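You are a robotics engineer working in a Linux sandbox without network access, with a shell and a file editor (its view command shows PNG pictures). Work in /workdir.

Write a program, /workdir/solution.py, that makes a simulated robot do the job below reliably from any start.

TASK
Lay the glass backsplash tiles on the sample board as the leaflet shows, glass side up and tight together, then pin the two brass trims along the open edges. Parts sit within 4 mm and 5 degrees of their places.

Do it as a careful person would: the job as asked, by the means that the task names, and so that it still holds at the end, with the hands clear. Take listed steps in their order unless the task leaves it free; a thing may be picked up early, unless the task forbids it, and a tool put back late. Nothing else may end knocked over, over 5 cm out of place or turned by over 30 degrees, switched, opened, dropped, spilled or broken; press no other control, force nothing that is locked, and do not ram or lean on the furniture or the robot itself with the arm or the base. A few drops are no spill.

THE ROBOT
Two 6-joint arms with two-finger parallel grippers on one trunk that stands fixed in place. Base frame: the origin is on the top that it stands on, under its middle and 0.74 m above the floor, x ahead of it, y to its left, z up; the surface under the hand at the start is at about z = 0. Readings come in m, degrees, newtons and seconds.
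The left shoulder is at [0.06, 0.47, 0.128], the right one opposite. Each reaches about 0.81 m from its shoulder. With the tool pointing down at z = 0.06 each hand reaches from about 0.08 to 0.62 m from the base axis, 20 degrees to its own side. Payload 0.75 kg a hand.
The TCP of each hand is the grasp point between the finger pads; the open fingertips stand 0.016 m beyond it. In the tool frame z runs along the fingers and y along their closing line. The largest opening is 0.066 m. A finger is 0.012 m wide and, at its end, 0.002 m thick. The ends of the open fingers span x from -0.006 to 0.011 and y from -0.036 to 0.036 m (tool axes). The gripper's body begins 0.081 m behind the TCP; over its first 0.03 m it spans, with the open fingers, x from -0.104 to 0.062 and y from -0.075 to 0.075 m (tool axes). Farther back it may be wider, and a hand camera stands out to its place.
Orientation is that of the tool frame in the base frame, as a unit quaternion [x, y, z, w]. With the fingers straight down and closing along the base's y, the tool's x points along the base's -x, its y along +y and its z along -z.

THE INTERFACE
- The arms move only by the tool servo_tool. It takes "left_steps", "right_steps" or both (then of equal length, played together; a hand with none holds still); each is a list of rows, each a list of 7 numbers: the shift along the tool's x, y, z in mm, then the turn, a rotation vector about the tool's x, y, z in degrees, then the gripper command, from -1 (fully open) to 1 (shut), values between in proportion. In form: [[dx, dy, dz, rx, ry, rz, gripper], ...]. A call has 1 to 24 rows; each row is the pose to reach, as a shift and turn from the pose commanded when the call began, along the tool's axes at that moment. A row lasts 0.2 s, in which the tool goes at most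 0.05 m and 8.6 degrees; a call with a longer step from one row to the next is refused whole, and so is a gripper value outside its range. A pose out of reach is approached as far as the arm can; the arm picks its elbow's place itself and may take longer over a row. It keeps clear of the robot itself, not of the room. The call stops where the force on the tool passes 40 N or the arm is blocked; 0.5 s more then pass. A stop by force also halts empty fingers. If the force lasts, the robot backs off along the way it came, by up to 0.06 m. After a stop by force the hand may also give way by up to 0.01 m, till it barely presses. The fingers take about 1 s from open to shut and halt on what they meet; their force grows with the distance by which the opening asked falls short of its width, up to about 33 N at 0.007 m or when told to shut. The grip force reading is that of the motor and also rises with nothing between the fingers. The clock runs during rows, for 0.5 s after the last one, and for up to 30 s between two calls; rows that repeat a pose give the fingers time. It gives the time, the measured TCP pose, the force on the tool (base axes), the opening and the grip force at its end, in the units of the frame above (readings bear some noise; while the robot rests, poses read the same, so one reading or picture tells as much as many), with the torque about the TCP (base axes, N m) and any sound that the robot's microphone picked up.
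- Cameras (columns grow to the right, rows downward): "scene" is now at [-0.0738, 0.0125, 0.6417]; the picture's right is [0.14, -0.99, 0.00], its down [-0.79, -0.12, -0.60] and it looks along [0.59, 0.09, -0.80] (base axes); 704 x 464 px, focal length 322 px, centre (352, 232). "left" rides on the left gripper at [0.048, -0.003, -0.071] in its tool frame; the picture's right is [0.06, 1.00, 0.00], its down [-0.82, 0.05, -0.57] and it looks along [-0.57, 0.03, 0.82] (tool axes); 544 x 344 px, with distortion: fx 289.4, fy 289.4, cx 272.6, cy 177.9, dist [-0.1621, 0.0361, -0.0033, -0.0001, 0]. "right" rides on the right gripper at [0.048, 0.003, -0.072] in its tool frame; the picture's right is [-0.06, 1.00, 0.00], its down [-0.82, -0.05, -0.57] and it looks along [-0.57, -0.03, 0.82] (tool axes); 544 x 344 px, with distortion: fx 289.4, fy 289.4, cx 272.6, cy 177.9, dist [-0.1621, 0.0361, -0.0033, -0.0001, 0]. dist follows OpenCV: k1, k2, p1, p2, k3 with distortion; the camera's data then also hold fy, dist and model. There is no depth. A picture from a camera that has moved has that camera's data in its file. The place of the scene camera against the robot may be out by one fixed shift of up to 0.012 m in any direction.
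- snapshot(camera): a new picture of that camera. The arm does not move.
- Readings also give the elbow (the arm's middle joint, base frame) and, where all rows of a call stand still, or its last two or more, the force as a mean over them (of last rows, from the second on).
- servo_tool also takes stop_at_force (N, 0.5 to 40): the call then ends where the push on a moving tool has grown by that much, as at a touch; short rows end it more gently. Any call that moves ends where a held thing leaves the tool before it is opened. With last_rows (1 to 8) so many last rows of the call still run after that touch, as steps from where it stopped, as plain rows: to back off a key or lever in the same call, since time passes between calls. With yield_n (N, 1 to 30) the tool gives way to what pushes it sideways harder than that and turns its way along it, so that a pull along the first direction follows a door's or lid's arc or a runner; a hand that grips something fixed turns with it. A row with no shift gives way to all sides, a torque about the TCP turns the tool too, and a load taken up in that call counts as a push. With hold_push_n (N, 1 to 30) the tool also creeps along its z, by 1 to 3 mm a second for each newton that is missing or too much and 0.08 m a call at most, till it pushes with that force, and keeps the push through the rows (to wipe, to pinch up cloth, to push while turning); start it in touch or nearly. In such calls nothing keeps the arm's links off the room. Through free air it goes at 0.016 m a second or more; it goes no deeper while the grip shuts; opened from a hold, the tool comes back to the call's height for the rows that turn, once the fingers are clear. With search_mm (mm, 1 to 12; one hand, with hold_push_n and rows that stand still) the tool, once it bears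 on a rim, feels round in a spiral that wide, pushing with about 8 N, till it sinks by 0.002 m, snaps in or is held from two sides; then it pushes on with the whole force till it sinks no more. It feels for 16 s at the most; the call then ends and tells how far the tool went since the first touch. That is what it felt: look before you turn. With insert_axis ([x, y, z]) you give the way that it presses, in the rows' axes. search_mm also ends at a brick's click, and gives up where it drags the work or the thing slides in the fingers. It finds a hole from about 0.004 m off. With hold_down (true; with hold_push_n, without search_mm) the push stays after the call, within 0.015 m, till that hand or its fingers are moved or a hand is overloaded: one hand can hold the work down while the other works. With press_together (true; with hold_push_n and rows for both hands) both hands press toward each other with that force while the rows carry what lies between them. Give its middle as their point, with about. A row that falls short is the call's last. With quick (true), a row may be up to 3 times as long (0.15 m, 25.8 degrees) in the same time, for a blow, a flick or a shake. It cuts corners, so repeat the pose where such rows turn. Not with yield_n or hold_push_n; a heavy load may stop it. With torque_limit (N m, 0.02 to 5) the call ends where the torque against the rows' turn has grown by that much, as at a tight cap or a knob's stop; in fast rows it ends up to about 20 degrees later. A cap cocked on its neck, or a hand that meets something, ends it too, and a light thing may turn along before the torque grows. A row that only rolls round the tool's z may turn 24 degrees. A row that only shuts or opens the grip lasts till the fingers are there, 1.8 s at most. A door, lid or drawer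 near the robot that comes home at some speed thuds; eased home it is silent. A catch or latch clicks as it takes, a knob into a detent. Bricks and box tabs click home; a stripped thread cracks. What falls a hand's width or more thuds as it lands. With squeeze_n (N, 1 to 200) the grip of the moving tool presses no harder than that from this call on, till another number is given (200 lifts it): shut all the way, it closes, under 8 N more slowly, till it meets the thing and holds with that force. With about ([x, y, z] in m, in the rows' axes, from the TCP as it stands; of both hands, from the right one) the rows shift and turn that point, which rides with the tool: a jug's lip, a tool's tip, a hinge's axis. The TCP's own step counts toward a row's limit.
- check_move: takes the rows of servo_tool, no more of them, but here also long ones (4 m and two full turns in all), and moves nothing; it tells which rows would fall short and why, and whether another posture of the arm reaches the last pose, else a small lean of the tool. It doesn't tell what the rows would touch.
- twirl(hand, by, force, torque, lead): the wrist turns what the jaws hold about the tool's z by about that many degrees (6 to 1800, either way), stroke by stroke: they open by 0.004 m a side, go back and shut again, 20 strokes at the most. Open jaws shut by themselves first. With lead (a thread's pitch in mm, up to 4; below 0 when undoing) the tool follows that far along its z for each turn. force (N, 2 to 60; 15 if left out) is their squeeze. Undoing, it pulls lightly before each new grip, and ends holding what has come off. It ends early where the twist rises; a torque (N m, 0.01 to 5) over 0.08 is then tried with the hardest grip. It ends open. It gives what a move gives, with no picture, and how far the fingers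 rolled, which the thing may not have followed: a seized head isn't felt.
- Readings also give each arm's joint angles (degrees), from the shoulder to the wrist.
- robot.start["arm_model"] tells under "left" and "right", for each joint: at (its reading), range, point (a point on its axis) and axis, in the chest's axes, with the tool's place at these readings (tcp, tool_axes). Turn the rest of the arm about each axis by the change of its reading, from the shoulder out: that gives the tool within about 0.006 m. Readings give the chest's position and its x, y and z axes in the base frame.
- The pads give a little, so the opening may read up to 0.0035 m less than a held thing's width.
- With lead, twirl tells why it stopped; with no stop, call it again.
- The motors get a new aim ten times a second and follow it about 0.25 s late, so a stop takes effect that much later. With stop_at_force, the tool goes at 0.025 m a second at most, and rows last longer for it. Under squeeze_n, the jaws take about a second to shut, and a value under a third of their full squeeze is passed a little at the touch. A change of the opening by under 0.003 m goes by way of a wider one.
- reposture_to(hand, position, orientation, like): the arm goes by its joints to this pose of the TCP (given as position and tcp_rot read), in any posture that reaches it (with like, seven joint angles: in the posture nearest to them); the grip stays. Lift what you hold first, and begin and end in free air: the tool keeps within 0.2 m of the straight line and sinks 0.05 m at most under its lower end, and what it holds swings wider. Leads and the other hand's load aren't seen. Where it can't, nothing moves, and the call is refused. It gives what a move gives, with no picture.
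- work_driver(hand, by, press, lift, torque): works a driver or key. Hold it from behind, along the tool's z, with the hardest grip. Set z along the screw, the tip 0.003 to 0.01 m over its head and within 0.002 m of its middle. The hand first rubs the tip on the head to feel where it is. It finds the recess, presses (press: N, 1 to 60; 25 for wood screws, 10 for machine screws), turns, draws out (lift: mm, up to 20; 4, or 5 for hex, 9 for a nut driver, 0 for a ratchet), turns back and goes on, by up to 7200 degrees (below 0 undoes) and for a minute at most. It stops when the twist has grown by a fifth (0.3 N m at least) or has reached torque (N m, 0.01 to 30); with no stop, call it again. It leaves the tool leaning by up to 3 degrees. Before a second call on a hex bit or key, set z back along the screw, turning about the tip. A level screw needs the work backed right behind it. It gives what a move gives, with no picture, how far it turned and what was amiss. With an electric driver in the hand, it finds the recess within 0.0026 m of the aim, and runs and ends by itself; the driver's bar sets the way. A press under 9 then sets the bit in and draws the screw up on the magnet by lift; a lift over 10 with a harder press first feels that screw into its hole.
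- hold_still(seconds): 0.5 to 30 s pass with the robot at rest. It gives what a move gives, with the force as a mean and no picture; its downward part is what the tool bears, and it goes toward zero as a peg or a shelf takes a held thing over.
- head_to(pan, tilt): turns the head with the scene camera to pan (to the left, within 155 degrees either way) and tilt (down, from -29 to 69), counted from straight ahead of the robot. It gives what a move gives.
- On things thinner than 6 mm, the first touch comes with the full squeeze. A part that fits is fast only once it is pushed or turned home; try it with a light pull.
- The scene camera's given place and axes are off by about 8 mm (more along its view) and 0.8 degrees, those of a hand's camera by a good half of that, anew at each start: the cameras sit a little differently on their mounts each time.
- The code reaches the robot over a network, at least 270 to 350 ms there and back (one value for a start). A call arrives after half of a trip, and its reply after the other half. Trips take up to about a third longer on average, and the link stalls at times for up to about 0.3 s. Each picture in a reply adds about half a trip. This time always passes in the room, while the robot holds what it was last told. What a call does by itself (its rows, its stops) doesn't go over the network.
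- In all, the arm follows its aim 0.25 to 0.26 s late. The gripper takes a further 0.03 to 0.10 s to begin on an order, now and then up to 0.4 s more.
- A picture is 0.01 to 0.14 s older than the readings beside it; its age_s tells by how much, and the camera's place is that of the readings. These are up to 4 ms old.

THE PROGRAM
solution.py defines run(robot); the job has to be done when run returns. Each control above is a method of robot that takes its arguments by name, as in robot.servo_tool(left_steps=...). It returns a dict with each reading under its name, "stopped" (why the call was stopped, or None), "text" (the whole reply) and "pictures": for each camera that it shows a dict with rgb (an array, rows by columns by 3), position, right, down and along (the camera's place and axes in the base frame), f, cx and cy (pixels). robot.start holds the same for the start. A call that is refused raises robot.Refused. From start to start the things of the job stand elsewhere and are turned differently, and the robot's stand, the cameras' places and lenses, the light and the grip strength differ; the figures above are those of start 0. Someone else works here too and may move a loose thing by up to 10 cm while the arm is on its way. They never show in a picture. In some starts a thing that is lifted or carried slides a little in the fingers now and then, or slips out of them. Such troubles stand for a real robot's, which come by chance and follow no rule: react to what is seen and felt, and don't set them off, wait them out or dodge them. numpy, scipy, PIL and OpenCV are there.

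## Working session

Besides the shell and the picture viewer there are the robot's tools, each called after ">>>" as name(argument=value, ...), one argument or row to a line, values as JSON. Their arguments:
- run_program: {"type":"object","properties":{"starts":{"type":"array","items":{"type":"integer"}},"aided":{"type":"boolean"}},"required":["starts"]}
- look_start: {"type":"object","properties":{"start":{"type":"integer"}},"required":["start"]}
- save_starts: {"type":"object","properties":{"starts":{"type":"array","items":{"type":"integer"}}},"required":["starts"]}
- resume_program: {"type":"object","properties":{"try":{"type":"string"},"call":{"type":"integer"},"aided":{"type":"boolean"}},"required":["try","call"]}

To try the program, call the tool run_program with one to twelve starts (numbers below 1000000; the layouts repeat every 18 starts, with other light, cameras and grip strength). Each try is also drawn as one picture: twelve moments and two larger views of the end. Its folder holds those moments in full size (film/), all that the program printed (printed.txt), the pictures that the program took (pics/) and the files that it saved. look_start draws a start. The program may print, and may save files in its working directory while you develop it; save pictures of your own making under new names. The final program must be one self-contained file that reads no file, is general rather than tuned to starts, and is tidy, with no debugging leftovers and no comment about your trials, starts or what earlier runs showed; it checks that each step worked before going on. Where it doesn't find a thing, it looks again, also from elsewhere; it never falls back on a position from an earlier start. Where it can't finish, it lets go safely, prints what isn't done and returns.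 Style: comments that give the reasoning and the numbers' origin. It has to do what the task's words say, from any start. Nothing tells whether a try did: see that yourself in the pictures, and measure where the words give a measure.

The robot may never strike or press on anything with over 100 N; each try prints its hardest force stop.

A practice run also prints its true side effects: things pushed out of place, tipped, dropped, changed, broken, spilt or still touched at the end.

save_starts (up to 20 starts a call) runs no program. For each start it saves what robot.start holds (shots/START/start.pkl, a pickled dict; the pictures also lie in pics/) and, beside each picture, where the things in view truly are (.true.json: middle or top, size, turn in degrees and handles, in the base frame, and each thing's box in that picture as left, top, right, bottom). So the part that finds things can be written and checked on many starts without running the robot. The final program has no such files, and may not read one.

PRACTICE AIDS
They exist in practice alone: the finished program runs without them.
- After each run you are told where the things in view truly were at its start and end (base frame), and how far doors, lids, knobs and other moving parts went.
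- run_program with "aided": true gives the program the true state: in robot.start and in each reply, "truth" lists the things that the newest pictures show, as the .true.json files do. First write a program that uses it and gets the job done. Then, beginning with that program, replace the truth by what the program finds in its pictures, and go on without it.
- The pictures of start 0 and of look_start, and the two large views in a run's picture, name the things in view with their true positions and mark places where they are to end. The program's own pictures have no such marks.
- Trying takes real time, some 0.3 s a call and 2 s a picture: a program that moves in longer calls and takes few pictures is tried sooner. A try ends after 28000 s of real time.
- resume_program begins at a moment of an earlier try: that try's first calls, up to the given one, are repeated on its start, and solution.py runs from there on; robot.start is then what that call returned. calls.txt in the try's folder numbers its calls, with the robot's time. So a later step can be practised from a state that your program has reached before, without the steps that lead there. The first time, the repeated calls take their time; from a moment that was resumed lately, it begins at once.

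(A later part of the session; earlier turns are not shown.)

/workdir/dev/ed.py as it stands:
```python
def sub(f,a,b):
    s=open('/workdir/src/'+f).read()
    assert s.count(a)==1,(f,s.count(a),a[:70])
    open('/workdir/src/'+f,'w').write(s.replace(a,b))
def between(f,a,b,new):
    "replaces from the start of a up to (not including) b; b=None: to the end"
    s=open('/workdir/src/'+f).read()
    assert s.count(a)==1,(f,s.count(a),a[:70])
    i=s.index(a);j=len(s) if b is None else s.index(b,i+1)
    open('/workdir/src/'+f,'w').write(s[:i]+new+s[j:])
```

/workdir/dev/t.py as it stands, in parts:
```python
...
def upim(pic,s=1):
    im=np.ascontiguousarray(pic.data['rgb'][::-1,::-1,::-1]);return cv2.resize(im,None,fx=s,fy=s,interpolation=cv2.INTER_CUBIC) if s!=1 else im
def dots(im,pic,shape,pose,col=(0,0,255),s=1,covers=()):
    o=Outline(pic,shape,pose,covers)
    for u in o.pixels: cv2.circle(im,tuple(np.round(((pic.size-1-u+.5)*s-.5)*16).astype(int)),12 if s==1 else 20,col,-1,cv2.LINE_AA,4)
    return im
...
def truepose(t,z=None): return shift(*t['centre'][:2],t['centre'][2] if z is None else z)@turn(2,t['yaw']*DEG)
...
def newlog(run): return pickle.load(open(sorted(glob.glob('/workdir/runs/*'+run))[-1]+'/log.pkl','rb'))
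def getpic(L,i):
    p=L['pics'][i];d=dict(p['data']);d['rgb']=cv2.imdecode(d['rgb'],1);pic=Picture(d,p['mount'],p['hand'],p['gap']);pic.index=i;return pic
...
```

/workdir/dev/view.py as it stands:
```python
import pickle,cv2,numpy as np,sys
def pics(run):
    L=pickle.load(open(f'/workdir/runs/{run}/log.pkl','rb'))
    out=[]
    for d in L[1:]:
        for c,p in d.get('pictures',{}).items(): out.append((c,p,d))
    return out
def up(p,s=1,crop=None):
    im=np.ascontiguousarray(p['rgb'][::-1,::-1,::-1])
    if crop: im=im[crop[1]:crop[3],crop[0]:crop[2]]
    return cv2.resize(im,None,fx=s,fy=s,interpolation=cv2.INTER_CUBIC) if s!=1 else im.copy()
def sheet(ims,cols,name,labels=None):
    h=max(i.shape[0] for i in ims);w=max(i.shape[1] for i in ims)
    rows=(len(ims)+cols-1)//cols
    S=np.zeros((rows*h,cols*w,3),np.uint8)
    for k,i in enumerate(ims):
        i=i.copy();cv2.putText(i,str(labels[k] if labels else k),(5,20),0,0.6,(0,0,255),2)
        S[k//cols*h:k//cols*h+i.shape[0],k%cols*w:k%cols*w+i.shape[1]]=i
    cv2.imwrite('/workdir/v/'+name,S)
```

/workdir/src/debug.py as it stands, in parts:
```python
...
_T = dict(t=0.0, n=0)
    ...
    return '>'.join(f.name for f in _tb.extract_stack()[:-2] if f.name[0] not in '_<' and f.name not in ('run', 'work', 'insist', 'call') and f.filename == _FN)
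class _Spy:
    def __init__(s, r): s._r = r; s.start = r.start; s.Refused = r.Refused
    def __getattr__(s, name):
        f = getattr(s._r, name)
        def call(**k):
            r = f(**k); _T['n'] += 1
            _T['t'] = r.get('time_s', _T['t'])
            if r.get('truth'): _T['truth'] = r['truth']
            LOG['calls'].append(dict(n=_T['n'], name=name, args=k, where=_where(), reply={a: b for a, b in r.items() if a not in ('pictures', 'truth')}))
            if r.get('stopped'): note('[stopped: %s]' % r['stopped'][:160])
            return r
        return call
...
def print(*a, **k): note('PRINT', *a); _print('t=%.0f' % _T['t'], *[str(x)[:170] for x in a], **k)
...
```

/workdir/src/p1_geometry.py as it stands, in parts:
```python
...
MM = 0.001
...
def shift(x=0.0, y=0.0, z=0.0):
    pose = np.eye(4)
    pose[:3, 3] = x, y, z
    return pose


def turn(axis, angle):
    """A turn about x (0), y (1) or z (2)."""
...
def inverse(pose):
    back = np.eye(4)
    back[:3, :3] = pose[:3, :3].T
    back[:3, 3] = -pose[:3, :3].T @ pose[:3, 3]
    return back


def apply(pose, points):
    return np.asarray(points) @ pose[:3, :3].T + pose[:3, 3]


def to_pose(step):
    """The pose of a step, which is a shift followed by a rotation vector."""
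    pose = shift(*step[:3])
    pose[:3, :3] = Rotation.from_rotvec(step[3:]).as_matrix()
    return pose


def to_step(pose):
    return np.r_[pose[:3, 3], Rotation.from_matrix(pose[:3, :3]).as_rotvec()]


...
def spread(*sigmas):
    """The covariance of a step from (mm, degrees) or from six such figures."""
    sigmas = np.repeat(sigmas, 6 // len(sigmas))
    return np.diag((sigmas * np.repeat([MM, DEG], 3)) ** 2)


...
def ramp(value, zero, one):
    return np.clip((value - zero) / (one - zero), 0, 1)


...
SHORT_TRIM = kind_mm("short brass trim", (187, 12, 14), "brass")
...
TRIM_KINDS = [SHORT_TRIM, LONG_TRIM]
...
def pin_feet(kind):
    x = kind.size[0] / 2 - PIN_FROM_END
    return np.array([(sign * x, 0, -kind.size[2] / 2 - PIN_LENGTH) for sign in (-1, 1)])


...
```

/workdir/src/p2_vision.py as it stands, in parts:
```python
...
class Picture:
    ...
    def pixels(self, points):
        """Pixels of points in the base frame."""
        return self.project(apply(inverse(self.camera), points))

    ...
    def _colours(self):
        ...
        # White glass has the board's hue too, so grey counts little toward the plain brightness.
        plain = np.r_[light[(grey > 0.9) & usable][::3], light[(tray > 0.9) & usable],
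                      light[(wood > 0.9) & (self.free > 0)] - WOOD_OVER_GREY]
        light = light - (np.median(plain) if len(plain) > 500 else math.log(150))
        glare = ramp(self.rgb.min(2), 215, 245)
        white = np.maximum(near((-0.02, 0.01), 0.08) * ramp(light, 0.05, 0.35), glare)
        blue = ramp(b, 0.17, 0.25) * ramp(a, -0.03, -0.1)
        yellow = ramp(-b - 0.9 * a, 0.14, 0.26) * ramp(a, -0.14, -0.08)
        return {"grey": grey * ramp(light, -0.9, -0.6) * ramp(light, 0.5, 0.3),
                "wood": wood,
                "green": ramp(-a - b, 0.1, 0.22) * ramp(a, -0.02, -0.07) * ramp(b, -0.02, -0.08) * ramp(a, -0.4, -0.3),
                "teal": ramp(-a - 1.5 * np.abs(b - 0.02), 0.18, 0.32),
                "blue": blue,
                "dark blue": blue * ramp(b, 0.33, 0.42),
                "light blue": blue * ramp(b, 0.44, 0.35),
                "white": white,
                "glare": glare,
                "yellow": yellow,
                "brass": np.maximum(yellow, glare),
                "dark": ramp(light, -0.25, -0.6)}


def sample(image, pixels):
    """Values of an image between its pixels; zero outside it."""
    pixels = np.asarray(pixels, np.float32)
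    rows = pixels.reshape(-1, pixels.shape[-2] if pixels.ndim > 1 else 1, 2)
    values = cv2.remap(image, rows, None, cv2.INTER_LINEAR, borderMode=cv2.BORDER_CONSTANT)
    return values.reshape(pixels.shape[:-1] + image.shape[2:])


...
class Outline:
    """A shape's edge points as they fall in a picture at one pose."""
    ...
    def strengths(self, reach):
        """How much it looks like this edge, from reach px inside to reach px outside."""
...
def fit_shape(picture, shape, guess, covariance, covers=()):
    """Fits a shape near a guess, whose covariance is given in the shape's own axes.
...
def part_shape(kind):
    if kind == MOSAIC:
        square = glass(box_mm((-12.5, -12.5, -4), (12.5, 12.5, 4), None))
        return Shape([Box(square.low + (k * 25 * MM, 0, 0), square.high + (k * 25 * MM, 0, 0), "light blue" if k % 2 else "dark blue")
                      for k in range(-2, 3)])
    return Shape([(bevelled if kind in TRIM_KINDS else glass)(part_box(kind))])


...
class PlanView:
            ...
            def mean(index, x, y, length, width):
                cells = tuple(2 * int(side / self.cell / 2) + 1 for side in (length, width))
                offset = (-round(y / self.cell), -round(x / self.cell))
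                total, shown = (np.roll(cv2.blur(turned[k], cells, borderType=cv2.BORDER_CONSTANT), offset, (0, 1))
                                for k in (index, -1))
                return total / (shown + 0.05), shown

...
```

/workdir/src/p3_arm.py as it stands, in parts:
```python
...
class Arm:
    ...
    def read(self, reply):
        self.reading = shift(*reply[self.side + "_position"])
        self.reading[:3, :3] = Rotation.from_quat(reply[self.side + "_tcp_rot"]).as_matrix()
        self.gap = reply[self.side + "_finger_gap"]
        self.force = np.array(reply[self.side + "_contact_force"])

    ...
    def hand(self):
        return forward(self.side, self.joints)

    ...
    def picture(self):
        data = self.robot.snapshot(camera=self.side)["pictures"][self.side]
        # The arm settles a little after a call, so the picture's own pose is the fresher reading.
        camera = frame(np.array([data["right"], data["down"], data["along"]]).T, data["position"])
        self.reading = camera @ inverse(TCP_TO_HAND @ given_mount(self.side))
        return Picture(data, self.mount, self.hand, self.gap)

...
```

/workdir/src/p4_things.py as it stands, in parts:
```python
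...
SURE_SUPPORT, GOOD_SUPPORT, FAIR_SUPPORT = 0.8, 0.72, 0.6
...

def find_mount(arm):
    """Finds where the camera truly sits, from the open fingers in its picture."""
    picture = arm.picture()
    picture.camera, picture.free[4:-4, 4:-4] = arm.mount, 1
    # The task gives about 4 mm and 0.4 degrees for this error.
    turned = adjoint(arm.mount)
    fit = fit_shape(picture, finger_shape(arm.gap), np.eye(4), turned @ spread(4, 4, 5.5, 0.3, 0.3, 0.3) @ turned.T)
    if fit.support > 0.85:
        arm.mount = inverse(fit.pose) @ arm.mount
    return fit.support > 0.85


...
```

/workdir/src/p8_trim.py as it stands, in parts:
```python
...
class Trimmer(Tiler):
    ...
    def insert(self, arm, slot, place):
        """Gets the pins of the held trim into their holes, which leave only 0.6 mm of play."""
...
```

>>> run_program(
  starts=[21,27,24,34,32,23],
  aided=true,
)

```text
start 21: the program ran to its end; ended at 10540 s after 2950 calls; force stops 0; side effects: none; picture: runs/020_start21/film.png
truly, at the start (base frame, m): sample board middle [0.315, 0.076, 0.017], turned -166.0 degrees; green tile middle [0.459, 0.433, 0.026], turned -93.0 degrees; green tile middle [0.379, 0.437, 0.026], turned -93.0 degrees; green half tile middle [0.373, 0.318, 0.026], turned -93.0 degrees; blue mosaic strip middle [0.37, -0.204, 0.026], turned -96.0 degrees; blue mosaic strip middle [0.424, -0.21, 0.026], turned -96.0 degrees; white half tile middle [0.293, 0.322, 0.026], turned -93.0 degrees; white tile middle [0.489, -0.214, 0.026], turned -96.0 degrees; white tile middle [0.299, 0.441, 0.026], turned -93.0 degrees; green tile middle [0.305, -0.194, 0.026], turned -96.0 degrees; teal half tile middle [0.453, 0.314, 0.026], turned -93.0 degrees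; short brass trim middle [0.271, -0.303, 0.021], turned 162.0 degrees; long brass trim middle [0.333, -0.417, 0.012], turned -2.0 degrees; trim board middle [0.384, -0.258, 0.015], turned -96.0 degrees; tile board middle [0.347, 0.394, 0.011], turned -93.0 degrees; leaflet middle [0.66, 0.144, 0.133], turned -84.0 degrees
truly, at the end (base frame, m): sample board middle [0.315, 0.076, 0.017], turned -166.0 degrees; green tile middle [0.459, 0.433, 0.026], turned -93.0 degrees; green tile middle [0.379, 0.437, 0.026], turned -93.0 degrees; blue mosaic strip middle [0.37, -0.204, 0.026], turned -96.0 degrees; blue mosaic strip middle [0.424, -0.21, 0.026], turned -96.0 degrees; white half tile middle [0.293, 0.322, 0.026], turned -93.0 degrees; white tile middle [0.489, -0.214, 0.026], turned -96.0 degrees; white tile middle [0.299, 0.441, 0.026], turned -93.0 degrees; green tile middle [0.305, -0.194, 0.026], turned -96.0 degrees; short brass trim middle [0.271, -0.303, 0.021], turned 162.0 degrees; long brass trim middle [0.333, -0.417, 0.012], turned -2.0 degrees; tile board middle [0.347, 0.394, 0.011], turned -93.0 degrees; trim board middle [0.384, -0.258, 0.015], turned -96.0 degrees; round vase middle [0.65, -0.56, 0.095], turned 110.0 degrees; scroll arm middle [0.275, 0.338, -0.231], turned -90.0 degrees; scroll arm middle [0.175, 0.338, -0.231], turned -90.0 degrees
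t=10476 short [ 278.2 -302.5   23.7   -3.3   -0.1  163.2] long  [ 337.7 -414.6    7.4    0.1   -1.2   -2.5]
calls 2950 pics 1302 sim s 10540.2 cpu 4251

start 27: the program ran to its end; ended at 419 s after 130 calls; force stops 0; side effects: none; picture: runs/020_start27/film.png
truly, at the start (base frame, m): sample board middle [0.344, 0.001, 0.017], turned 175.0 degrees; green tile middle [0.427, 0.37, 0.026], turned -79.0 degrees; green tile middle [0.349, 0.354, 0.026], turned -79.0 degrees; green half tile middle [0.372, 0.237, 0.026], turned -79.0 degrees; blue mosaic strip middle [0.288, -0.242, 0.026], turned -89.0 degrees; blue mosaic strip middle [0.343, -0.241, 0.026], turned -89.0 degrees; white half tile middle [0.294, 0.221, 0.026], turned -79.0 degrees; white tile middle [0.408, -0.236, 0.026], turned -89.0 degrees; white tile middle [0.27, 0.338, 0.026], turned -79.0 degrees; green tile middle [0.223, -0.241, 0.026], turned -89.0 degrees; teal half tile middle [0.451, 0.252, 0.026], turned -79.0 degrees; short brass trim middle [0.31, -0.344, 0.028], turned 1.0 degrees; long brass trim middle [0.341, -0.447, 0.012], turned 6.0 degrees; tile board middle [0.328, 0.304, 0.011], turned -79.0 degrees; trim board middle [0.309, -0.294, 0.015], turned -89.0 degrees; leaflet middle [0.655, -0.083, 0.133], turned -94.0 degrees
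truly, at the end (base frame, m): sample board middle [0.344, 0.001, 0.017], turned 175.0 degrees; blue mosaic strip middle [0.288, -0.242, 0.026], turned -89.0 degrees; blue mosaic strip middle [0.343, -0.241, 0.026], turned -89.0 degrees; white half tile middle [0.294, 0.221, 0.026], turned -79.0 degrees; white tile middle [0.408, -0.236, 0.026], turned -89.0 degrees; green tile middle [0.223, -0.241, 0.026], turned -89.0 degrees; short brass trim middle [0.31, -0.344, 0.028], turned 1.0 degrees; long brass trim middle [0.341, -0.447, 0.012], turned 6.0 degrees; tile board middle [0.328, 0.304, 0.011], turned -79.0 degrees; trim board middle [0.309, -0.294, 0.015], turned -89.0 degrees; round vase middle [0.65, -0.66, 0.095], turned 110.0 degrees
t=358 short [ 304.3 -344.8   30.8    1.3   -3.1 -179.2] long  [ 334.8 -448.5    6.     1.8    1.7    4.9]
calls 130 pics 58 sim s 418.6 cpu 139

start 24: the program ran to its end; ended at 725 s after 226 calls; force stops 0; side effects: none; picture: runs/020_start24/film.png
truly, at the start (base frame, m): sample board middle [0.379, 0.07, 0.017], turned -6.0 degrees; green tile middle [0.495, 0.464, 0.026], turned -100.0 degrees; green tile middle [0.416, 0.479, 0.026], turned -100.0 degrees; green half tile middle [0.395, 0.361, 0.026], turned -100.0 degrees; blue mosaic strip middle [0.326, -0.239, 0.026], turned -89.0 degrees; blue mosaic strip middle [0.381, -0.238, 0.026], turned -89.0 degrees; white half tile middle [0.316, 0.375, 0.026], turned -100.0 degrees; white tile middle [0.445, -0.234, 0.026], turned -89.0 degrees; white tile middle [0.338, 0.493, 0.026], turned -100.0 degrees; green tile middle [0.26, -0.237, 0.026], turned -89.0 degrees; teal half tile middle [0.474, 0.346, 0.026], turned -100.0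 degrees; short brass trim middle [0.347, -0.34, 0.028], turned 1.0 degrees; long brass trim middle [0.385, -0.459, 0.019], turned 145.0 degrees; tile board middle [0.379, 0.44, 0.011], turned -100.0 degrees; trim board middle [0.346, -0.29, 0.015], turned -89.0 degrees; leaflet middle [0.673, 0.074, 0.133], turned -89.0 degrees
truly, at the end (base frame, m): sample board middle [0.379, 0.07, 0.017], turned -6.0 degrees; blue mosaic strip middle [0.326, -0.239, 0.026], turned -89.0 degrees; blue mosaic strip middle [0.381, -0.238, 0.026], turned -89.0 degrees; white tile middle [0.445, -0.234, 0.026], turned -89.0 degrees; green tile middle [0.26, -0.237, 0.026], turned -89.0 degrees; short brass trim middle [0.347, -0.34, 0.028], turned 1.0 degrees; long brass trim middle [0.385, -0.459, 0.019], turned 145.0 degrees; tile board middle [0.379, 0.44, 0.011], turned -100.0 degrees; trim board middle [0.346, -0.29, 0.015], turned -89.0 degrees; round vase middle [0.65, -0.56, 0.095], turned 110.0 degrees; scroll arm middle [0.275, 0.338, -0.231], turned -90.0 degrees; scroll arm middle [0.375, 0.338, -0.231], turned -90.0 degrees; scroll arm middle [0.175, 0.338, -0.231], turned -90.0 degrees
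t=660 no long brass trim was found
t=660 short [ 354.1 -342.1   31.5   -1.3   -0.9    0.8] short [ 356.6 -437.3   19.5   -1.3   -5.1  146.1]
calls 226 pics 102 sim s 725.2 cpu 285

start 34: the program ran to its end; ended at 1737 s after 504 calls; force stops 0; side effects: none; picture: runs/020_start34/film.png
truly, at the start (base frame, m): sample board middle [0.347, 0.159, 0.017], turned -86.0 degrees; green tile middle [0.438, 0.518, 0.026], turned -99.0 degrees; green tile middle [0.359, 0.531, 0.026], turned -99.0 degrees; green half tile middle [0.34, 0.412, 0.026], turned -99.0 degrees; blue mosaic strip middle [0.367, -0.136, 0.026], turned -99.0 degrees; blue mosaic strip middle [0.421, -0.144, 0.026], turned -99.0 degrees; white half tile middle [0.261, 0.425, 0.026], turned -99.0 degrees; white tile middle [0.486, -0.151, 0.026], turned -99.0 degrees; white tile middle [0.28, 0.544, 0.026], turned -99.0 degrees; teal tile middle [0.201, 0.556, 0.026], turned -99.0 degrees; teal half tile middle [0.419, 0.4, 0.026], turned -99.0 degrees; tile board middle [0.322, 0.491, 0.011], turned -99.0 degrees; round vase middle [0.65, -0.46, 0.095], turned 110.0 degrees; trim board middle [0.379, -0.19, 0.015], turned -99.0 degrees
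truly, at the end (base frame, m): sample board middle [0.347, 0.159, 0.017], turned -86.0 degrees; green tile middle [0.438, 0.518, 0.026], turned -99.0 degrees; green tile middle [0.359, 0.531, 0.026], turned -99.0 degrees; green half tile middle [0.34, 0.412, 0.026], turned -99.0 degrees; blue mosaic strip middle [0.367, -0.136, 0.026], turned -99.0 degrees; white half tile middle [0.261, 0.425, 0.026], turned -99.0 degrees; white tile middle [0.486, -0.151, 0.026], turned -99.0 degrees; white tile middle [0.28, 0.544, 0.026], turned -99.0 degrees; teal tile middle [0.201, 0.556, 0.026], turned -99.0 degrees; teal half tile middle [0.419, 0.4, 0.026], turned -99.0 degrees; tile board middle [0.322, 0.491, 0.011], turned -99.0 degrees; trim board middle [0.379, -0.19, 0.015], turned -99.0 degrees; round vase middle [0.65, -0.46, 0.095], turned 110.0 degrees; scroll arm middle [0.175, 0.438, -0.231], turned -90.0 degrees
t=1661 short [ 247.7 -254.2   24.7   -2.    -3.2   29.3] long  [172.8 -31.1  15.6  -0.3   0.5  94. ]
calls 504 pics 217 sim s 1737.3 cpu 549

start 32: the program did not end by itself; ended at 25200 s after 6911 calls; force stops 0; side effects: none; picture: runs/020_start32/film.png
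truly, at the start (base frame, m): sample board middle [0.251, 0.063, 0.017], turned -166.0 degrees; green tile middle [0.473, 0.458, 0.026], turned -92.0 degrees; green half tile middle [0.468, 0.338, 0.026], turned -92.0 degrees; blue mosaic strip middle [0.301, -0.216, 0.026], turned -78.0 degrees; blue mosaic strip middle [0.355, -0.204, 0.026], turned -78.0 degrees; white half tile middle [0.388, 0.341, 0.026], turned -92.0 degrees; white tile middle [0.418, -0.187, 0.026], turned -78.0 degrees; white tile middle [0.393, 0.461, 0.026], turned -92.0 degrees; green tile middle [0.237, -0.227, 0.026], turned -78.0 degrees; teal tile middle [0.313, 0.465, 0.026], turned -92.0 degrees; teal half tile middle [0.548, 0.334, 0.026], turned -92.0 degrees; short brass trim middle [0.343, -0.311, 0.028], turned 12.0 degrees; long brass trim middle [0.353, -0.36, 0.028], turned 12.0 degrees; tile board middle [0.441, 0.414, 0.011], turned -92.0 degrees; trim board middle [0.332, -0.262, 0.015], turned -78.0 degrees; leaflet middle [0.64, 0.025, 0.133], turned -93.0 degrees
truly, at the end (base frame, m): sample board middle [0.251, 0.063, 0.017], turned -166.0 degrees; blue mosaic strip middle [0.301, -0.216, 0.026], turned -78.0 degrees; blue mosaic strip middle [0.355, -0.204, 0.026], turned -78.0 degrees; white tile middle [0.418, -0.187, 0.026], turned -78.0 degrees; green tile middle [0.237, -0.227, 0.026], turned -78.0 degrees; short brass trim middle [0.343, -0.311, 0.028], turned 12.0 degrees; long brass trim middle [0.353, -0.36, 0.028], turned 12.0 degrees; trim board middle [0.332, -0.262, 0.015], turned -78.0 degrees; tile board middle [0.441, 0.414, 0.011], turned -92.0 degrees; round vase middle [0.65, -0.56, 0.095], turned 110.0 degrees; scroll arm middle [0.175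, 0.338, -0.231], turned -90.0 degrees

start 23: the program ran to its end; ended at 467 s after 147 calls; force stops 0; side effects: none; picture: runs/020_start23/film.png
truly, at the start (base frame, m): sample board middle [0.35, 0.096, 0.017], turned -86.0 degrees; green tile middle [0.423, 0.536, 0.026], turned -100.0 degrees; green half tile middle [0.403, 0.418, 0.026], turned -100.0 degrees; blue mosaic strip middle [0.299, -0.212, 0.026], turned -95.0 degrees; blue mosaic strip middle [0.354, -0.217, 0.026], turned -95.0 degrees; white half tile middle [0.324, 0.431, 0.026], turned -100.0 degrees; white tile middle [0.419, -0.219, 0.026], turned -95.0 degrees; white tile middle [0.344, 0.55, 0.026], turned -100.0 degrees; teal tile middle [0.265, 0.563, 0.026], turned -100.0 degrees; teal half tile middle [0.481, 0.404, 0.026], turned -100.0 degrees; short brass trim middle [0.31, -0.316, 0.028], turned -5.0 degrees; long brass trim middle [0.156, -0.139, 0.012], turned 76.0 degrees; trim board middle [0.315, -0.266, 0.015], turned -95.0 degrees; leaflet middle [0.599, 0.116, 0.133], turned -90.0 degrees; tile board middle [0.386, 0.497, 0.011], turned -100.0 degrees
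truly, at the end (base frame, m): sample board middle [0.35, 0.096, 0.017], turned -86.0 degrees; green tile middle [0.423, 0.536, 0.026], turned -100.0 degrees; blue mosaic strip middle [0.299, -0.212, 0.026], turned -95.0 degrees; blue mosaic strip middle [0.354, -0.217, 0.026], turned -95.0 degrees; white tile middle [0.419, -0.219, 0.026], turned -95.0 degrees; white tile middle [0.344, 0.55, 0.026], turned -100.0 degrees; green tile middle [0.234, -0.204, 0.026], turned -95.0 degrees; teal tile middle [0.265, 0.563, 0.026], turned -100.0 degrees; short brass trim middle [0.31, -0.316, 0.028], turned -5.0 degrees; long brass trim middle [0.156, -0.139, 0.012], turned 76.0 degrees; tile board middle [0.386, 0.497, 0.011], turned -100.0 degrees; trim board middle [0.315, -0.266, 0.015], turned -95.0 degrees; round vase middle [0.6, -0.51, 0.095], turned 110.0 degrees; pink glass column middle [0.285, 0.515, -0.229], turned -90.0 degrees; scroll arm middle [0.325, 0.388, -0.231], turned -90.0 degrees; scroll arm middle [0.225, 0.388, -0.231], turned -90.0 degrees
t=403 long  [ 154.8 -143.9   17.2    2.    -0.1   76.2] short [ 308.8 -318.9   31.2    2.6   -3.3  174.8]
calls 147 pics 65 sim s 467.1 cpu 148
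```

```bash
cd /workdir; export OMP_NUM_THREADS=1; du -sh runs/020*; ls runs/020_start32 runs/020_start32/pics | head -12; python3 - <<'E'
exec(open('/workdir/dev/t.py').read())
for r in (21,27,24,34,23):
    L=newlog('020_start%d'%r);print(r,[i for i,p in enumerate(L['pics']) if p['where'].endswith('examine>look')][:14])
    if r in (21,34):
        # keep the logs small
        keep=130;L['pics']=L['pics'][:keep]+L['pics'][-8:];L['fits']=[f for f in L['fits'] if f['pic']<keep];L['calls']=L['calls'][:600];pickle.dump(L,open('/workdir/runs/020_start%d/log.pkl'%r,'wb'))
E
```

```text
721M	runs/020_start21
38M	runs/020_start23
56M	runs/020_start24
36M	runs/020_start27
771M	runs/020_start32
113M	runs/020_start34
runs/020_start32:
calls.txt
film
film.png
pics
printed.txt
solution.py

runs/020_start32/pics:
000_left.json
000_left.png
000_right.json
21 [20, 21, 22, 23, 24, 25, 26, 27, 28, 29, 30, 31, 32, 33]
27 [20, 21, 22, 23, 24, 25, 26, 27, 28, 29, 30, 31, 32, 33]
24 [20, 21, 22, 23, 24, 25, 26, 27, 28, 29, 30, 35, 40, 41]
34 [20, 21, 22, 23, 40, 41, 42, 43, 44, 45, 46, 47, 48, 49]
23 [20, 21, 22, 23, 24, 25, 26, 27, 28, 53, 54, 55, 56]
```

```bash
cd /workdir; export OMP_NUM_THREADS=1; python3 - <<'E'
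s=open('src/debug.py').read()
s=s.replace("            r = f(**k); _T['n'] += 1\n","            _T['own'] = _T.get('own', 0) + 1\n            if _T['own'] > MAX_CALLS or _tm.process_time() > MAX_CPU: raise RuntimeError('watchdog')\n            r = f(**k); _T['n'] += 1\n")
s=s.replace("class _Spy:","MAX_CALLS, MAX_CPU = 1100, 900\nclass _Spy:")
open('src/debug.py','w').write(s)
E
mkdir -p /tmp/keep32; cp runs/020_start32/pics/0[0-9][0-9]_* /tmp/keep32/ 2>/dev/null; rm -rf runs/020_start32/pics runs/020_start21/pics
python3 dev/show.py 020_start21 20,21,22,23,020_start27/20,21,22,23,020_start24/20,21,22,23 4 0.72
```

```text
(no output)
```

View /workdir/v/a.png

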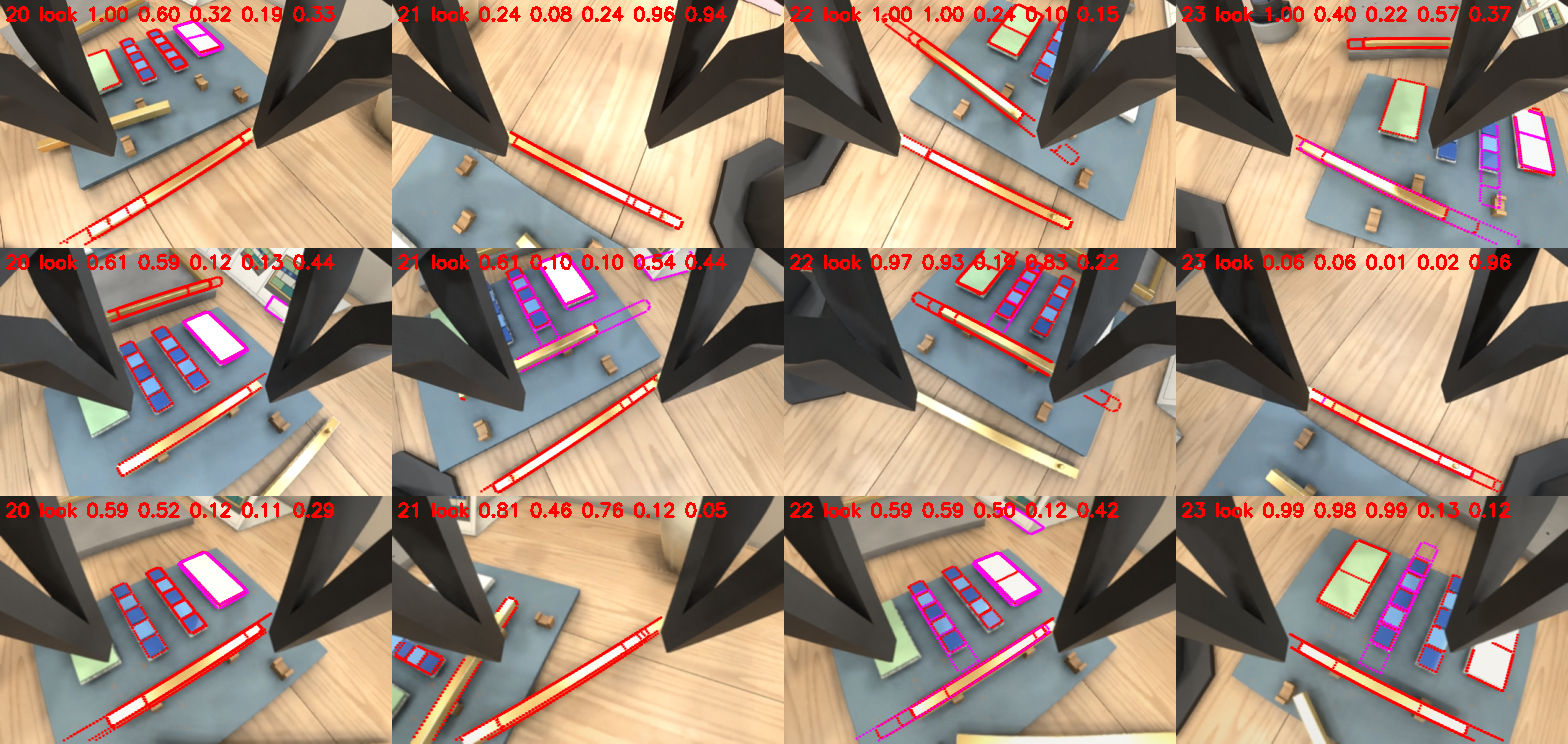

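```bash
cd /workdir; export OMP_NUM_THREADS=1; python3 - <<'E'
exec(open('/workdir/dev/t.py').read())
ims=[];labs=[]
for r,ids in ((21,(-4,-3,-2,-1)),(27,(-4,-3,-2,-1)),(23,(-8,-6,-4,-2))):
    L=newlog('020_start%d'%r)
    for i in ids:
        p=getpic(L,i);ims.append(upim(p)[170:]);labs.append('%d %d z%.2f'%(r,i,p.hand[2,3]))
sheet(ims,3,'a.png',labs)
E
```

```text
(no output)
```

View /workdir/v/a.png

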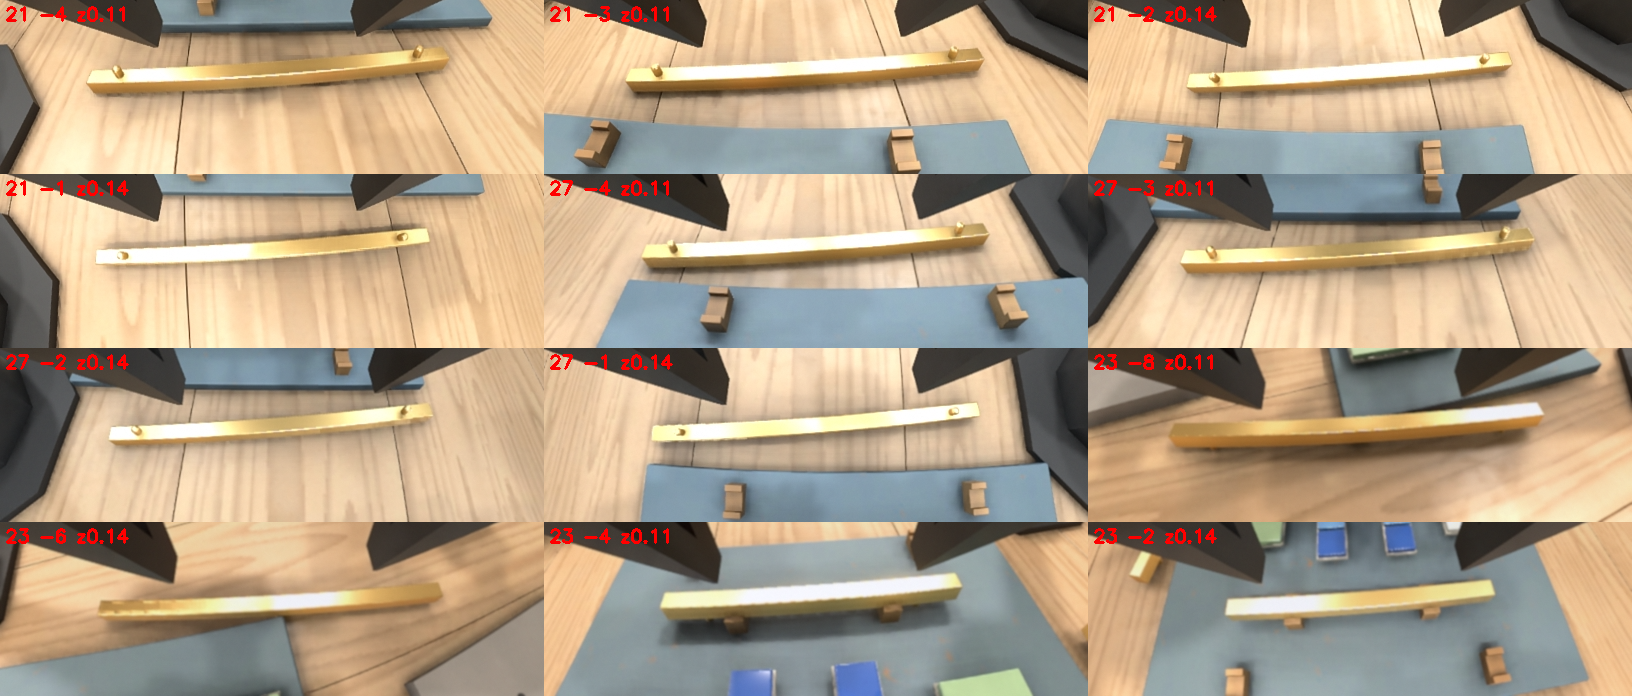

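```bash
cd /workdir; export OMP_NUM_THREADS=1; cat > /tmp/e.py <<'E'
import sys;sys.path.insert(0,'/workdir/dev')
from ed import *
sub('p4_things.py','''def find_mount(arm):''','''def bar_shape(length):
    return part_shape(SHORT_TRIM._replace(size=(length,) + SHORT_TRIM.size[1:]))


def trace_bar(picture, guess):
    """Follows a brass bar both ways from a guess at a piece of it.

    Returns the middle and the length of the stretch that shows, and whether both of its ends do.
    """
    pose = guess
    for length, prior in ((0.1, spread(0.1, 8, 8, 1, 3, 5)), (0.15, spread(0.1, 2, 8, 1, 3, 1.5))):
        pose = fit_shape(picture, bar_shape(length), pose, prior).pose
    outline = Outline(picture, bar_shape(0.6), pose)
    strength = outline.strengths(3)[0].max(1)
    # Evidence for the bar at every 4 mm: the two long edges together. What doesn't show counts nothing.
    cells = np.round((outline.points[:, 0] + 0.3) / (4 * MM)).astype(int)
    evidence = np.bincount(cells, ramp(strength, 0.1, 0.4) - 0.6, 151)
    shown = np.bincount(cells, minlength=151) >= 2
    total = np.r_[0, np.cumsum(np.where(shown, evidence, -0.01))]
    gains = total[None, 76:] - total[:76, None]
    first, last = np.unravel_index(gains.argmax(), gains.shape) + np.array([0, 76])
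    ended = shown[max(first - 3, 0):first].all() and shown[last:last + 3].all()
    return pose @ shift((first + last - 1) * 2 * MM - 0.3), (last - first) * 4 * MM, ended


def measure_trim(picture, middle, length):
    """The kind and the fit of a trim that was traced from end to end, or None."""
    eye = picture.camera[:3, 3]
    for kind in TRIM_KINDS:
        # It looks longer or shorter than it is if it lies nearer or farther than guessed.
        pose = shift(*(middle[:3, 3] - eye) * (kind.size[0] / length - 1)) @ middle
        if -15 * MM < pose[2, 3] < 60 * MM:
            fit = fit_shape(picture, part_shape(kind), pose, spread(2.5, 3, 6, 1, 3, 0.7))
            if fit.support > GOOD_SUPPORT:
                return kind, fit
    return None


def pin_signs(picture, kind, pose):
    """How clearly pins show at both ends of a trim, were it rolled by 1, 2 or 3 quarter turns.

    A pin differs from what lies 9 mm before and after it along the bar; shadows and glare are wider.
    """
    signs = []
    for quarters in (1, 2, 3):
        patch = np.array([(x, y, z) for x in range(-4, 5) for y in (-1.5, 0, 1.5) for z in (1, 3, 5, 7)]) * MM
        ends = []
        for foot in pin_feet(kind):
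            here, before, after = (sample(picture.rgb, picture.pixels(apply(pose @ turn(0, quarters * math.pi / 2), foot + patch + (x, 0, 0))))
                                   for x in (0, -9 * MM, 9 * MM))
            outside = np.maximum(np.maximum(np.minimum(before, after) - here, here - np.maximum(before, after)), 0)
            # The mean over the pin's length, at the place along the bar where it is greatest.
            ends.append(np.linalg.norm(outside, axis=1).reshape(9, -1).mean(1).max())
        signs.append(min(ends))
    return np.array(signs)


def find_mount(arm):''')
sub('p2_vision.py','(bevelled if kind in TRIM_KINDS else glass)','(bevelled if kind.colour == "brass" else glass)')
E
python3 /tmp/e.py; cat > dev/ttrim.py <<'E'
exec(open('/workdir/dev/t.py').read())
rng=np.random.default_rng(0)
for r in (21,27,24,34,23):
    L=newlog('020_start%d'%r);T={}
    for p in L['pics']:
        for t in p['truth'] or []: T[t['name']]=t
    for i in range(-8,0):
        pic=getpic(L,i);c=pic.camera;ray=pic.hand[:3,:3]@(-.35,0,1);aim=c[:3,3]+ray*(.02-c[2,3])/ray[2]
        kind=min(TRIM_KINDS,key=lambda k:np.linalg.norm(T[k.name]['centre']-aim));t=T[kind.name]
        true=truepose(t,t['centre'][2]+(-.0045 if t['tilt']>90 else .0045));out=[];t0=time.time()
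        for k in range(5):
            g=true@to_pose(rng.normal(size=6)*[25,6,9,0,0,2]/U)
            m,l,e=trace_bar(pic,g);f=e and measure_trim(pic,m,l)
            out.append((f[0]==kind,f[1].support,to_step(inverse(true)@f[1].pose)*U,pin_signs(pic,f[0],f[1].pose)) if f else (round(l*1e3),e))
        ok=[o for o in out if len(o)==4 and o[0]]
        with np.printoptions(precision=0):
          print(r,i,kind.name[:5],'tilt',t['tilt'],len(ok),[o[:2] for o in out if not(len(o)==4 and o[0])],*(('%.2f'%min(o[1] for o in ok),np.mean([o[2] for o in ok],0),np.ptp([o[2] for o in ok],axis=0)[:3],np.min([o[3] for o in ok],0),np.max([o[3] for o in ok],0)) if ok else ()))
print(time.time()-t0)
E
timeout 500 python3 dev/ttrim.py
```

```text
21 -8 short tilt 4 5 [] 0.99 [-7. -3. -1. -0.  2.  2.] [2. 0. 0.] [4. 3. 1.] [8. 3. 4.]
21 -7 short tilt 4 5 [] 0.95 [-7. -3. -0. -0.  2. -1.] [2. 0. 0.] [1. 1. 7.] [ 4.  1. 21.]
21 -6 short tilt 4 5 [] 0.97 [-5. -3. -1. -0.  3. -0.] [2. 0. 1.] [1. 1. 0.] [2. 1. 7.]
21 -5 short tilt 4 5 [] 0.96 [-8. -2. -1. -0.  1.  2.] [4. 0. 1.] [2. 0. 8.] [ 2.  2. 10.]
21 -4 long  tilt 180 5 [] 0.94 [ 6.  3.  0.  0. -1. -0.] [9. 0. 1.] [19. 52.  8.] [36. 69.  9.]
21 -3 long  tilt 180 5 [] 0.98 [ 5.  2.  0.  0.  1. -0.] [3. 0. 0.] [ 4. 42. 11.] [ 4. 44. 17.]
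21 -2 long  tilt 180 5 [] 0.97 [ 4.  3. -1.  0. -1.  0.] [5. 1. 1.] [  3. 128.   9.] [  4. 152.  11.]
21 -1 long  tilt 180 5 [] 0.98 [ 2.  2. -1.  1. -3. -0.] [2. 0. 0.] [  9. 152.   6.] [  9. 160.   7.]
27 -8 short tilt 0 5 [] 0.95 [-5. -1. -1. -0.  0. -0.] [2. 0. 0.] [0. 1. 1.] [1. 1. 2.]
27 -7 short tilt 0 5 [] 0.96 [-3. -1. -2. -0. -0. -0.] [1. 0. 0.] [1. 1. 5.] [1. 2. 6.]
27 -6 short tilt 0 5 [] 0.98 [-4. -2. -2. -0. -0. -0.] [2. 0. 0.] [1. 1. 0.] [1. 2. 0.]
27 -5 short tilt 0 5 [] 1.00 [-7. -1. -1. -2. -2. -0.] [2. 0. 1.] [0. 0. 0.] [0. 1. 1.]
27 -4 long  tilt 180 5 [] 0.97 [-10.  -2.  -1.   0.  -1.   0.] [4. 0. 1.] [ 9. 40.  9.] [14. 41. 11.]
27 -3 long  tilt 180 5 [] 0.92 [-5. -1. -1. -0.  0. -0.] [6. 0. 1.] [14. 68.  3.] [30. 71.  6.]
27 -2 long  tilt 180 5 [] 0.88 [-14.   3. -16.  -0.   1.   0.] [12.  5. 13.] [ 7.  0. 10.] [ 26. 140.  11.]
27 -1 long  tilt 180 5 [] 1.00 [-11.  -1.  -0.  -2.  -3.  -0.] [3. 0. 1.] [ 11. 137.   3.] [ 15. 140.   8.]
24 -8 short tilt 0 5 [] 0.97 [ 8. -2. -1. -0.  0.  0.] [3. 0. 0.] [5. 2. 9.] [5. 3. 9.]
24 -7 short tilt 0 5 [] 0.97 [ 6.  0. -1.  0. -1.  1.] [3. 0. 0.] [2. 2. 3.] [2. 3. 4.]
24 -6 short tilt 0 1 [(4, np.True_), (4, np.True_), (4, np.True_), (4, np.True_)] 0.91 [ 7. -0. -0.  0.  0. -0.] [0. 0. 0.] [1. 1. 3.] [1. 1. 3.]
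24 -5 short tilt 0 5 [] 0.90 [ 7. -2. -0. -0. -1. -0.] [3. 0. 0.] [1. 1. 0.] [1. 1. 2.]
24 -4 long  tilt 4 0 [(232, np.False_), (232, np.False_), (232, np.False_), (232, np.False_), (232, np.False_)]
24 -3 long  tilt 4 0 [(256, np.False_), (260, np.False_), (264, np.False_), (256, np.False_), (256, np.False_)]
24 -2 long  tilt 4 3 [(228, np.True_), (232, np.True_)] 0.76 [ 1. -1. -6. -0.  1.  2.] [2. 3. 7.] [10.  0.  2.] [11.  0.  3.]
24 -1 long  tilt 4 5 [] 0.93 [-5. -3. -3.  0. -2. -1.] [2. 0. 1.] [1. 0. 1.] [2. 0. 1.]
34 -8 short tilt 6 5 [] 0.95 [ 4. -2.  0. -1. -2. -2.] [2. 0. 0.] [2. 4. 5.] [3. 5. 5.]
34 -7 short tilt 6 5 [] 0.98 [ 6. -3.  1. -0. -3.  1.] [1. 0. 0.] [0. 0. 8.] [0. 0. 8.]
34 -6 short tilt 6 5 [] 0.98 [ 6. -2.  0. -1. -1.  1.] [2. 0. 0.] [5. 0. 9.] [6. 0. 9.]
34 -5 short tilt 6 5 [] 0.92 [ 4. -1.  1. -1. -3. -0.] [1. 0. 1.] [2. 0. 6.] [2. 0. 6.]
34 -4 long  tilt 0 5 [] 0.98 [ 0.  5. -0. -0.  0.  0.] [2. 0. 0.] [1. 0. 1.] [1. 0. 1.]
34 -3 long  tilt 0 5 [] 0.95 [ 3.  3. -1.  0. -0. -0.] [5. 0. 0.] [2. 1. 0.] [2. 2. 0.]
34 -2 long  tilt 0 5 [] 0.95 [ 3.  3. -1.  0.  0.  0.] [3. 0. 0.] [1. 0. 0.] [1. 0. 0.]
34 -1 long  tilt 0 5 [] 0.93 [ 2.  4. -1. -0.  1. -0.] [4. 0. 0.] [1. 0. 2.] [1. 0. 2.]
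23 -8 long  tilt 0 5 [] 0.99 [-2. -0.  0.  0.  1. -1.] [1. 0. 0.] [0. 1. 1.] [0. 1. 1.]
23 -7 long  tilt 0 5 [] 0.97 [-1. -2. -0. -0.  0. -0.] [3. 0. 0.] [3. 0. 2.] [3. 0. 2.]
23 -6 long  tilt 0 5 [] 0.95 [-1. -3.  0.  0. -0. -0.] [4. 0. 0.] [1. 0. 0.] [2. 0. 1.]
23 -5 long  tilt 0 5 [] 0.80 [-3. -1. -3. -0. -2.  0.] [2. 0. 7.] [1. 0. 3.] [3. 0. 4.]
23 -4 short tilt 0 5 [] 0.96 [-2. -1. -1.  0. -1.  1.] [4. 0. 1.] [1. 1. 5.] [1. 1. 9.]
23 -3 short tilt 0 5 [] 0.98 [ 0. -3. -1. -1.  1.  1.] [2. 0. 0.] [3. 5. 3.] [4. 5. 4.]
23 -2 short tilt 0 5 [] 0.93 [ 1. -4. -1. -0.  0.  1.] [3. 0. 1.] [3. 0. 0.] [3. 1. 1.]
23 -1 short tilt 0 0 [(112, np.True_), (36, np.True_), (112, np.True_), (76, np.True_), (100, np.True_)]
0.6264731884002686
```

```bash
cd /workdir; export OMP_NUM_THREADS=1; cat > /tmp/a.py <<'E'
exec(open('/workdir/dev/t.py').read())
rng=np.random.default_rng(1);ims=[];labs=[]
for r,i in ((27,-2),(24,-6),(24,-4),(24,-2),(23,-1),(23,-5)):
    L=newlog('020_start%d'%r);T={}
    for p in L['pics']:
        for t in p['truth'] or []: T[t['name']]=t
    pic=getpic(L,i);c=pic.camera;ray=pic.hand[:3,:3]@(-.35,0,1);aim=c[:3,3]+ray*(.02-c[2,3])/ray[2]
    kind=min(TRIM_KINDS,key=lambda k:np.linalg.norm(T[k.name]['centre']-aim));t=T[kind.name]
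    true=truepose(t,t['centre'][2]+(-.0045 if t['tilt']>90 else .0045))
    m,l,e=trace_bar(pic,true);im=upim(pic,1.5);dots(im,pic,bar_shape(max(l,.02)),m,s=1.5)
    br=cv2.resize(np.ascontiguousarray(pic.colours['brass'][::-1,::-1]*255).astype(np.uint8),None,fx=1.5,fy=1.5)
    ims.append(np.r_[im[300:470],np.dstack([br]*3)[320:450]]);labs.append('%d %d %.0f'%(r,i,l*1e3))
sheet(ims,2,'a.png',labs)
E
python3 /tmp/a.py
```

```text
(no output)
```

View /workdir/v/a.png

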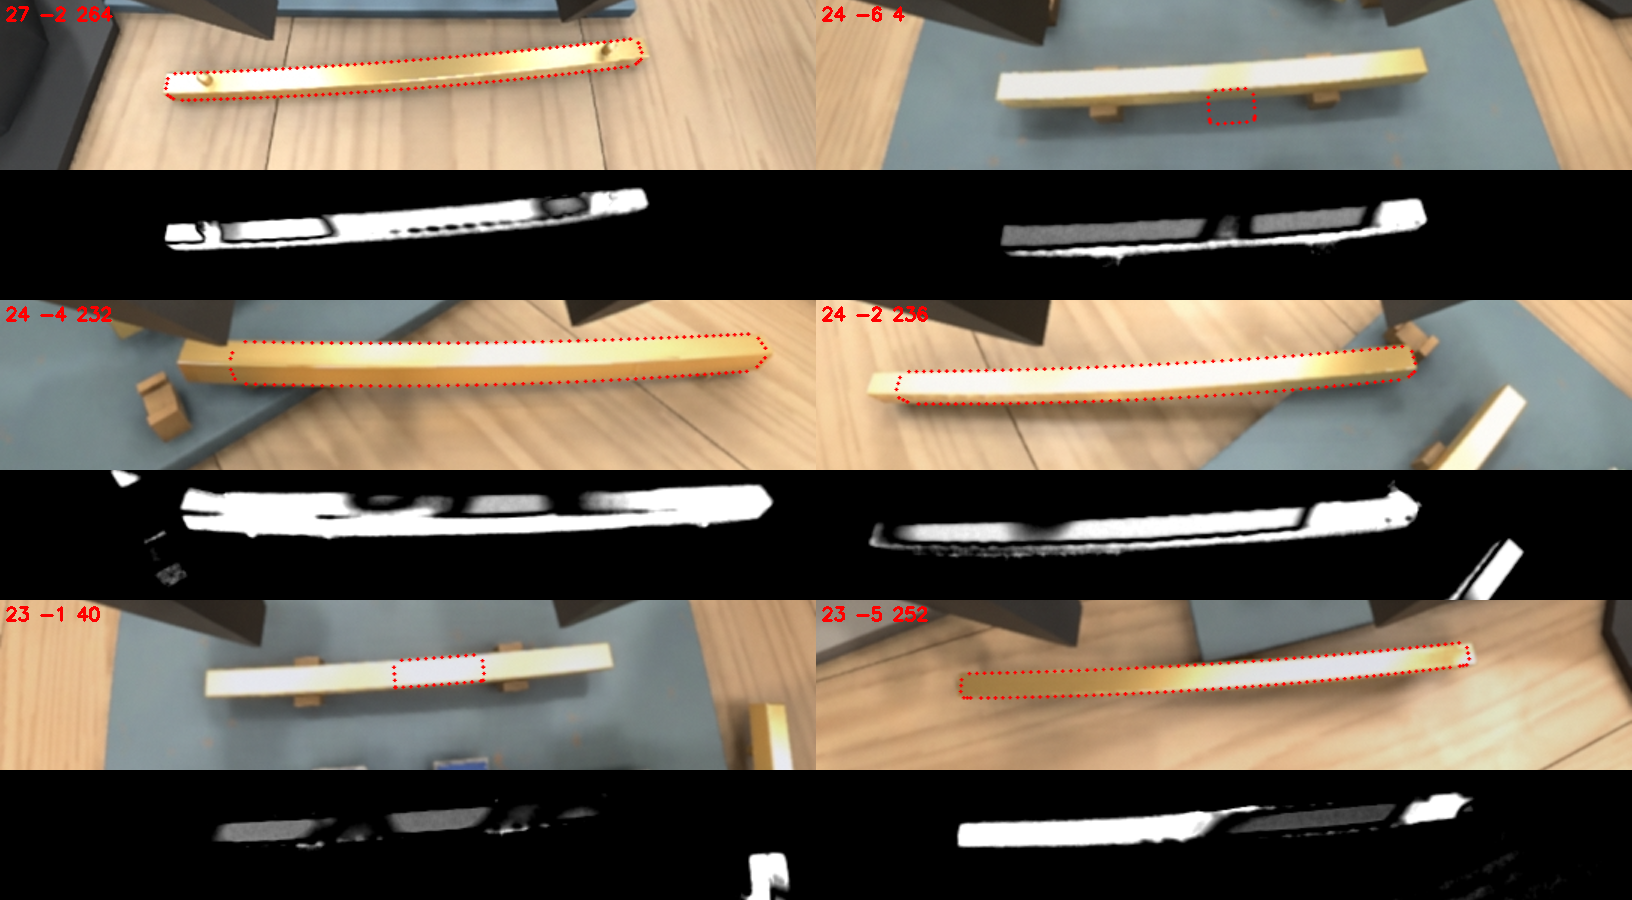

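```bash
cd /workdir; export OMP_NUM_THREADS=1; cat > /tmp/e.py <<'E'
import sys;sys.path.insert(0,'/workdir/dev')
from ed import *
sub('p2_vision.py','''        return {"grey": grey *''','''        # Brass pales on its way to glare: red and green reach the camera's limit first.
        shine = np.maximum(ramp(light, 0.38, 0.5), ramp(self.rgb[..., :2].min(2), 218, 238)) * ramp(a, -0.2, -0.14) * ramp(b, 0.2, 0.12)
        return {"grey": grey *''')
sub('p2_vision.py','"brass": np.maximum(yellow, glare),','"brass": np.minimum(yellow + glare + shine, 1),')
sub('p2_vision.py','''                "yellow": yellow,
''','')
sub('p4_things.py','ramp(strength, 0.1, 0.4) - 0.6','ramp(strength, 0.08, 0.3) - 0.55')
E
python3 /tmp/e.py; grep -n '"yellow"' src/*.py; timeout 500 python3 dev/ttrim.py | awk '$6!=5 || $8<0.9'; python3 /tmp/a.py
```

```text
27 -2 long  tilt 180 5 [] 0.89 [-8. -1. -5. -0.  0. -0.] [9. 3. 9.] [13. 36.  7.] [ 29. 139.  10.]
24 -4 long  tilt 4 0 [(232, np.False_), (236, np.False_), (236, np.False_), (232, np.False_), (236, np.False_)]
24 -3 long  tilt 4 0 [(260, np.False_), (260, np.False_), (264, np.False_), (260, np.False_), (256, np.False_)]
0.7228691577911377
```

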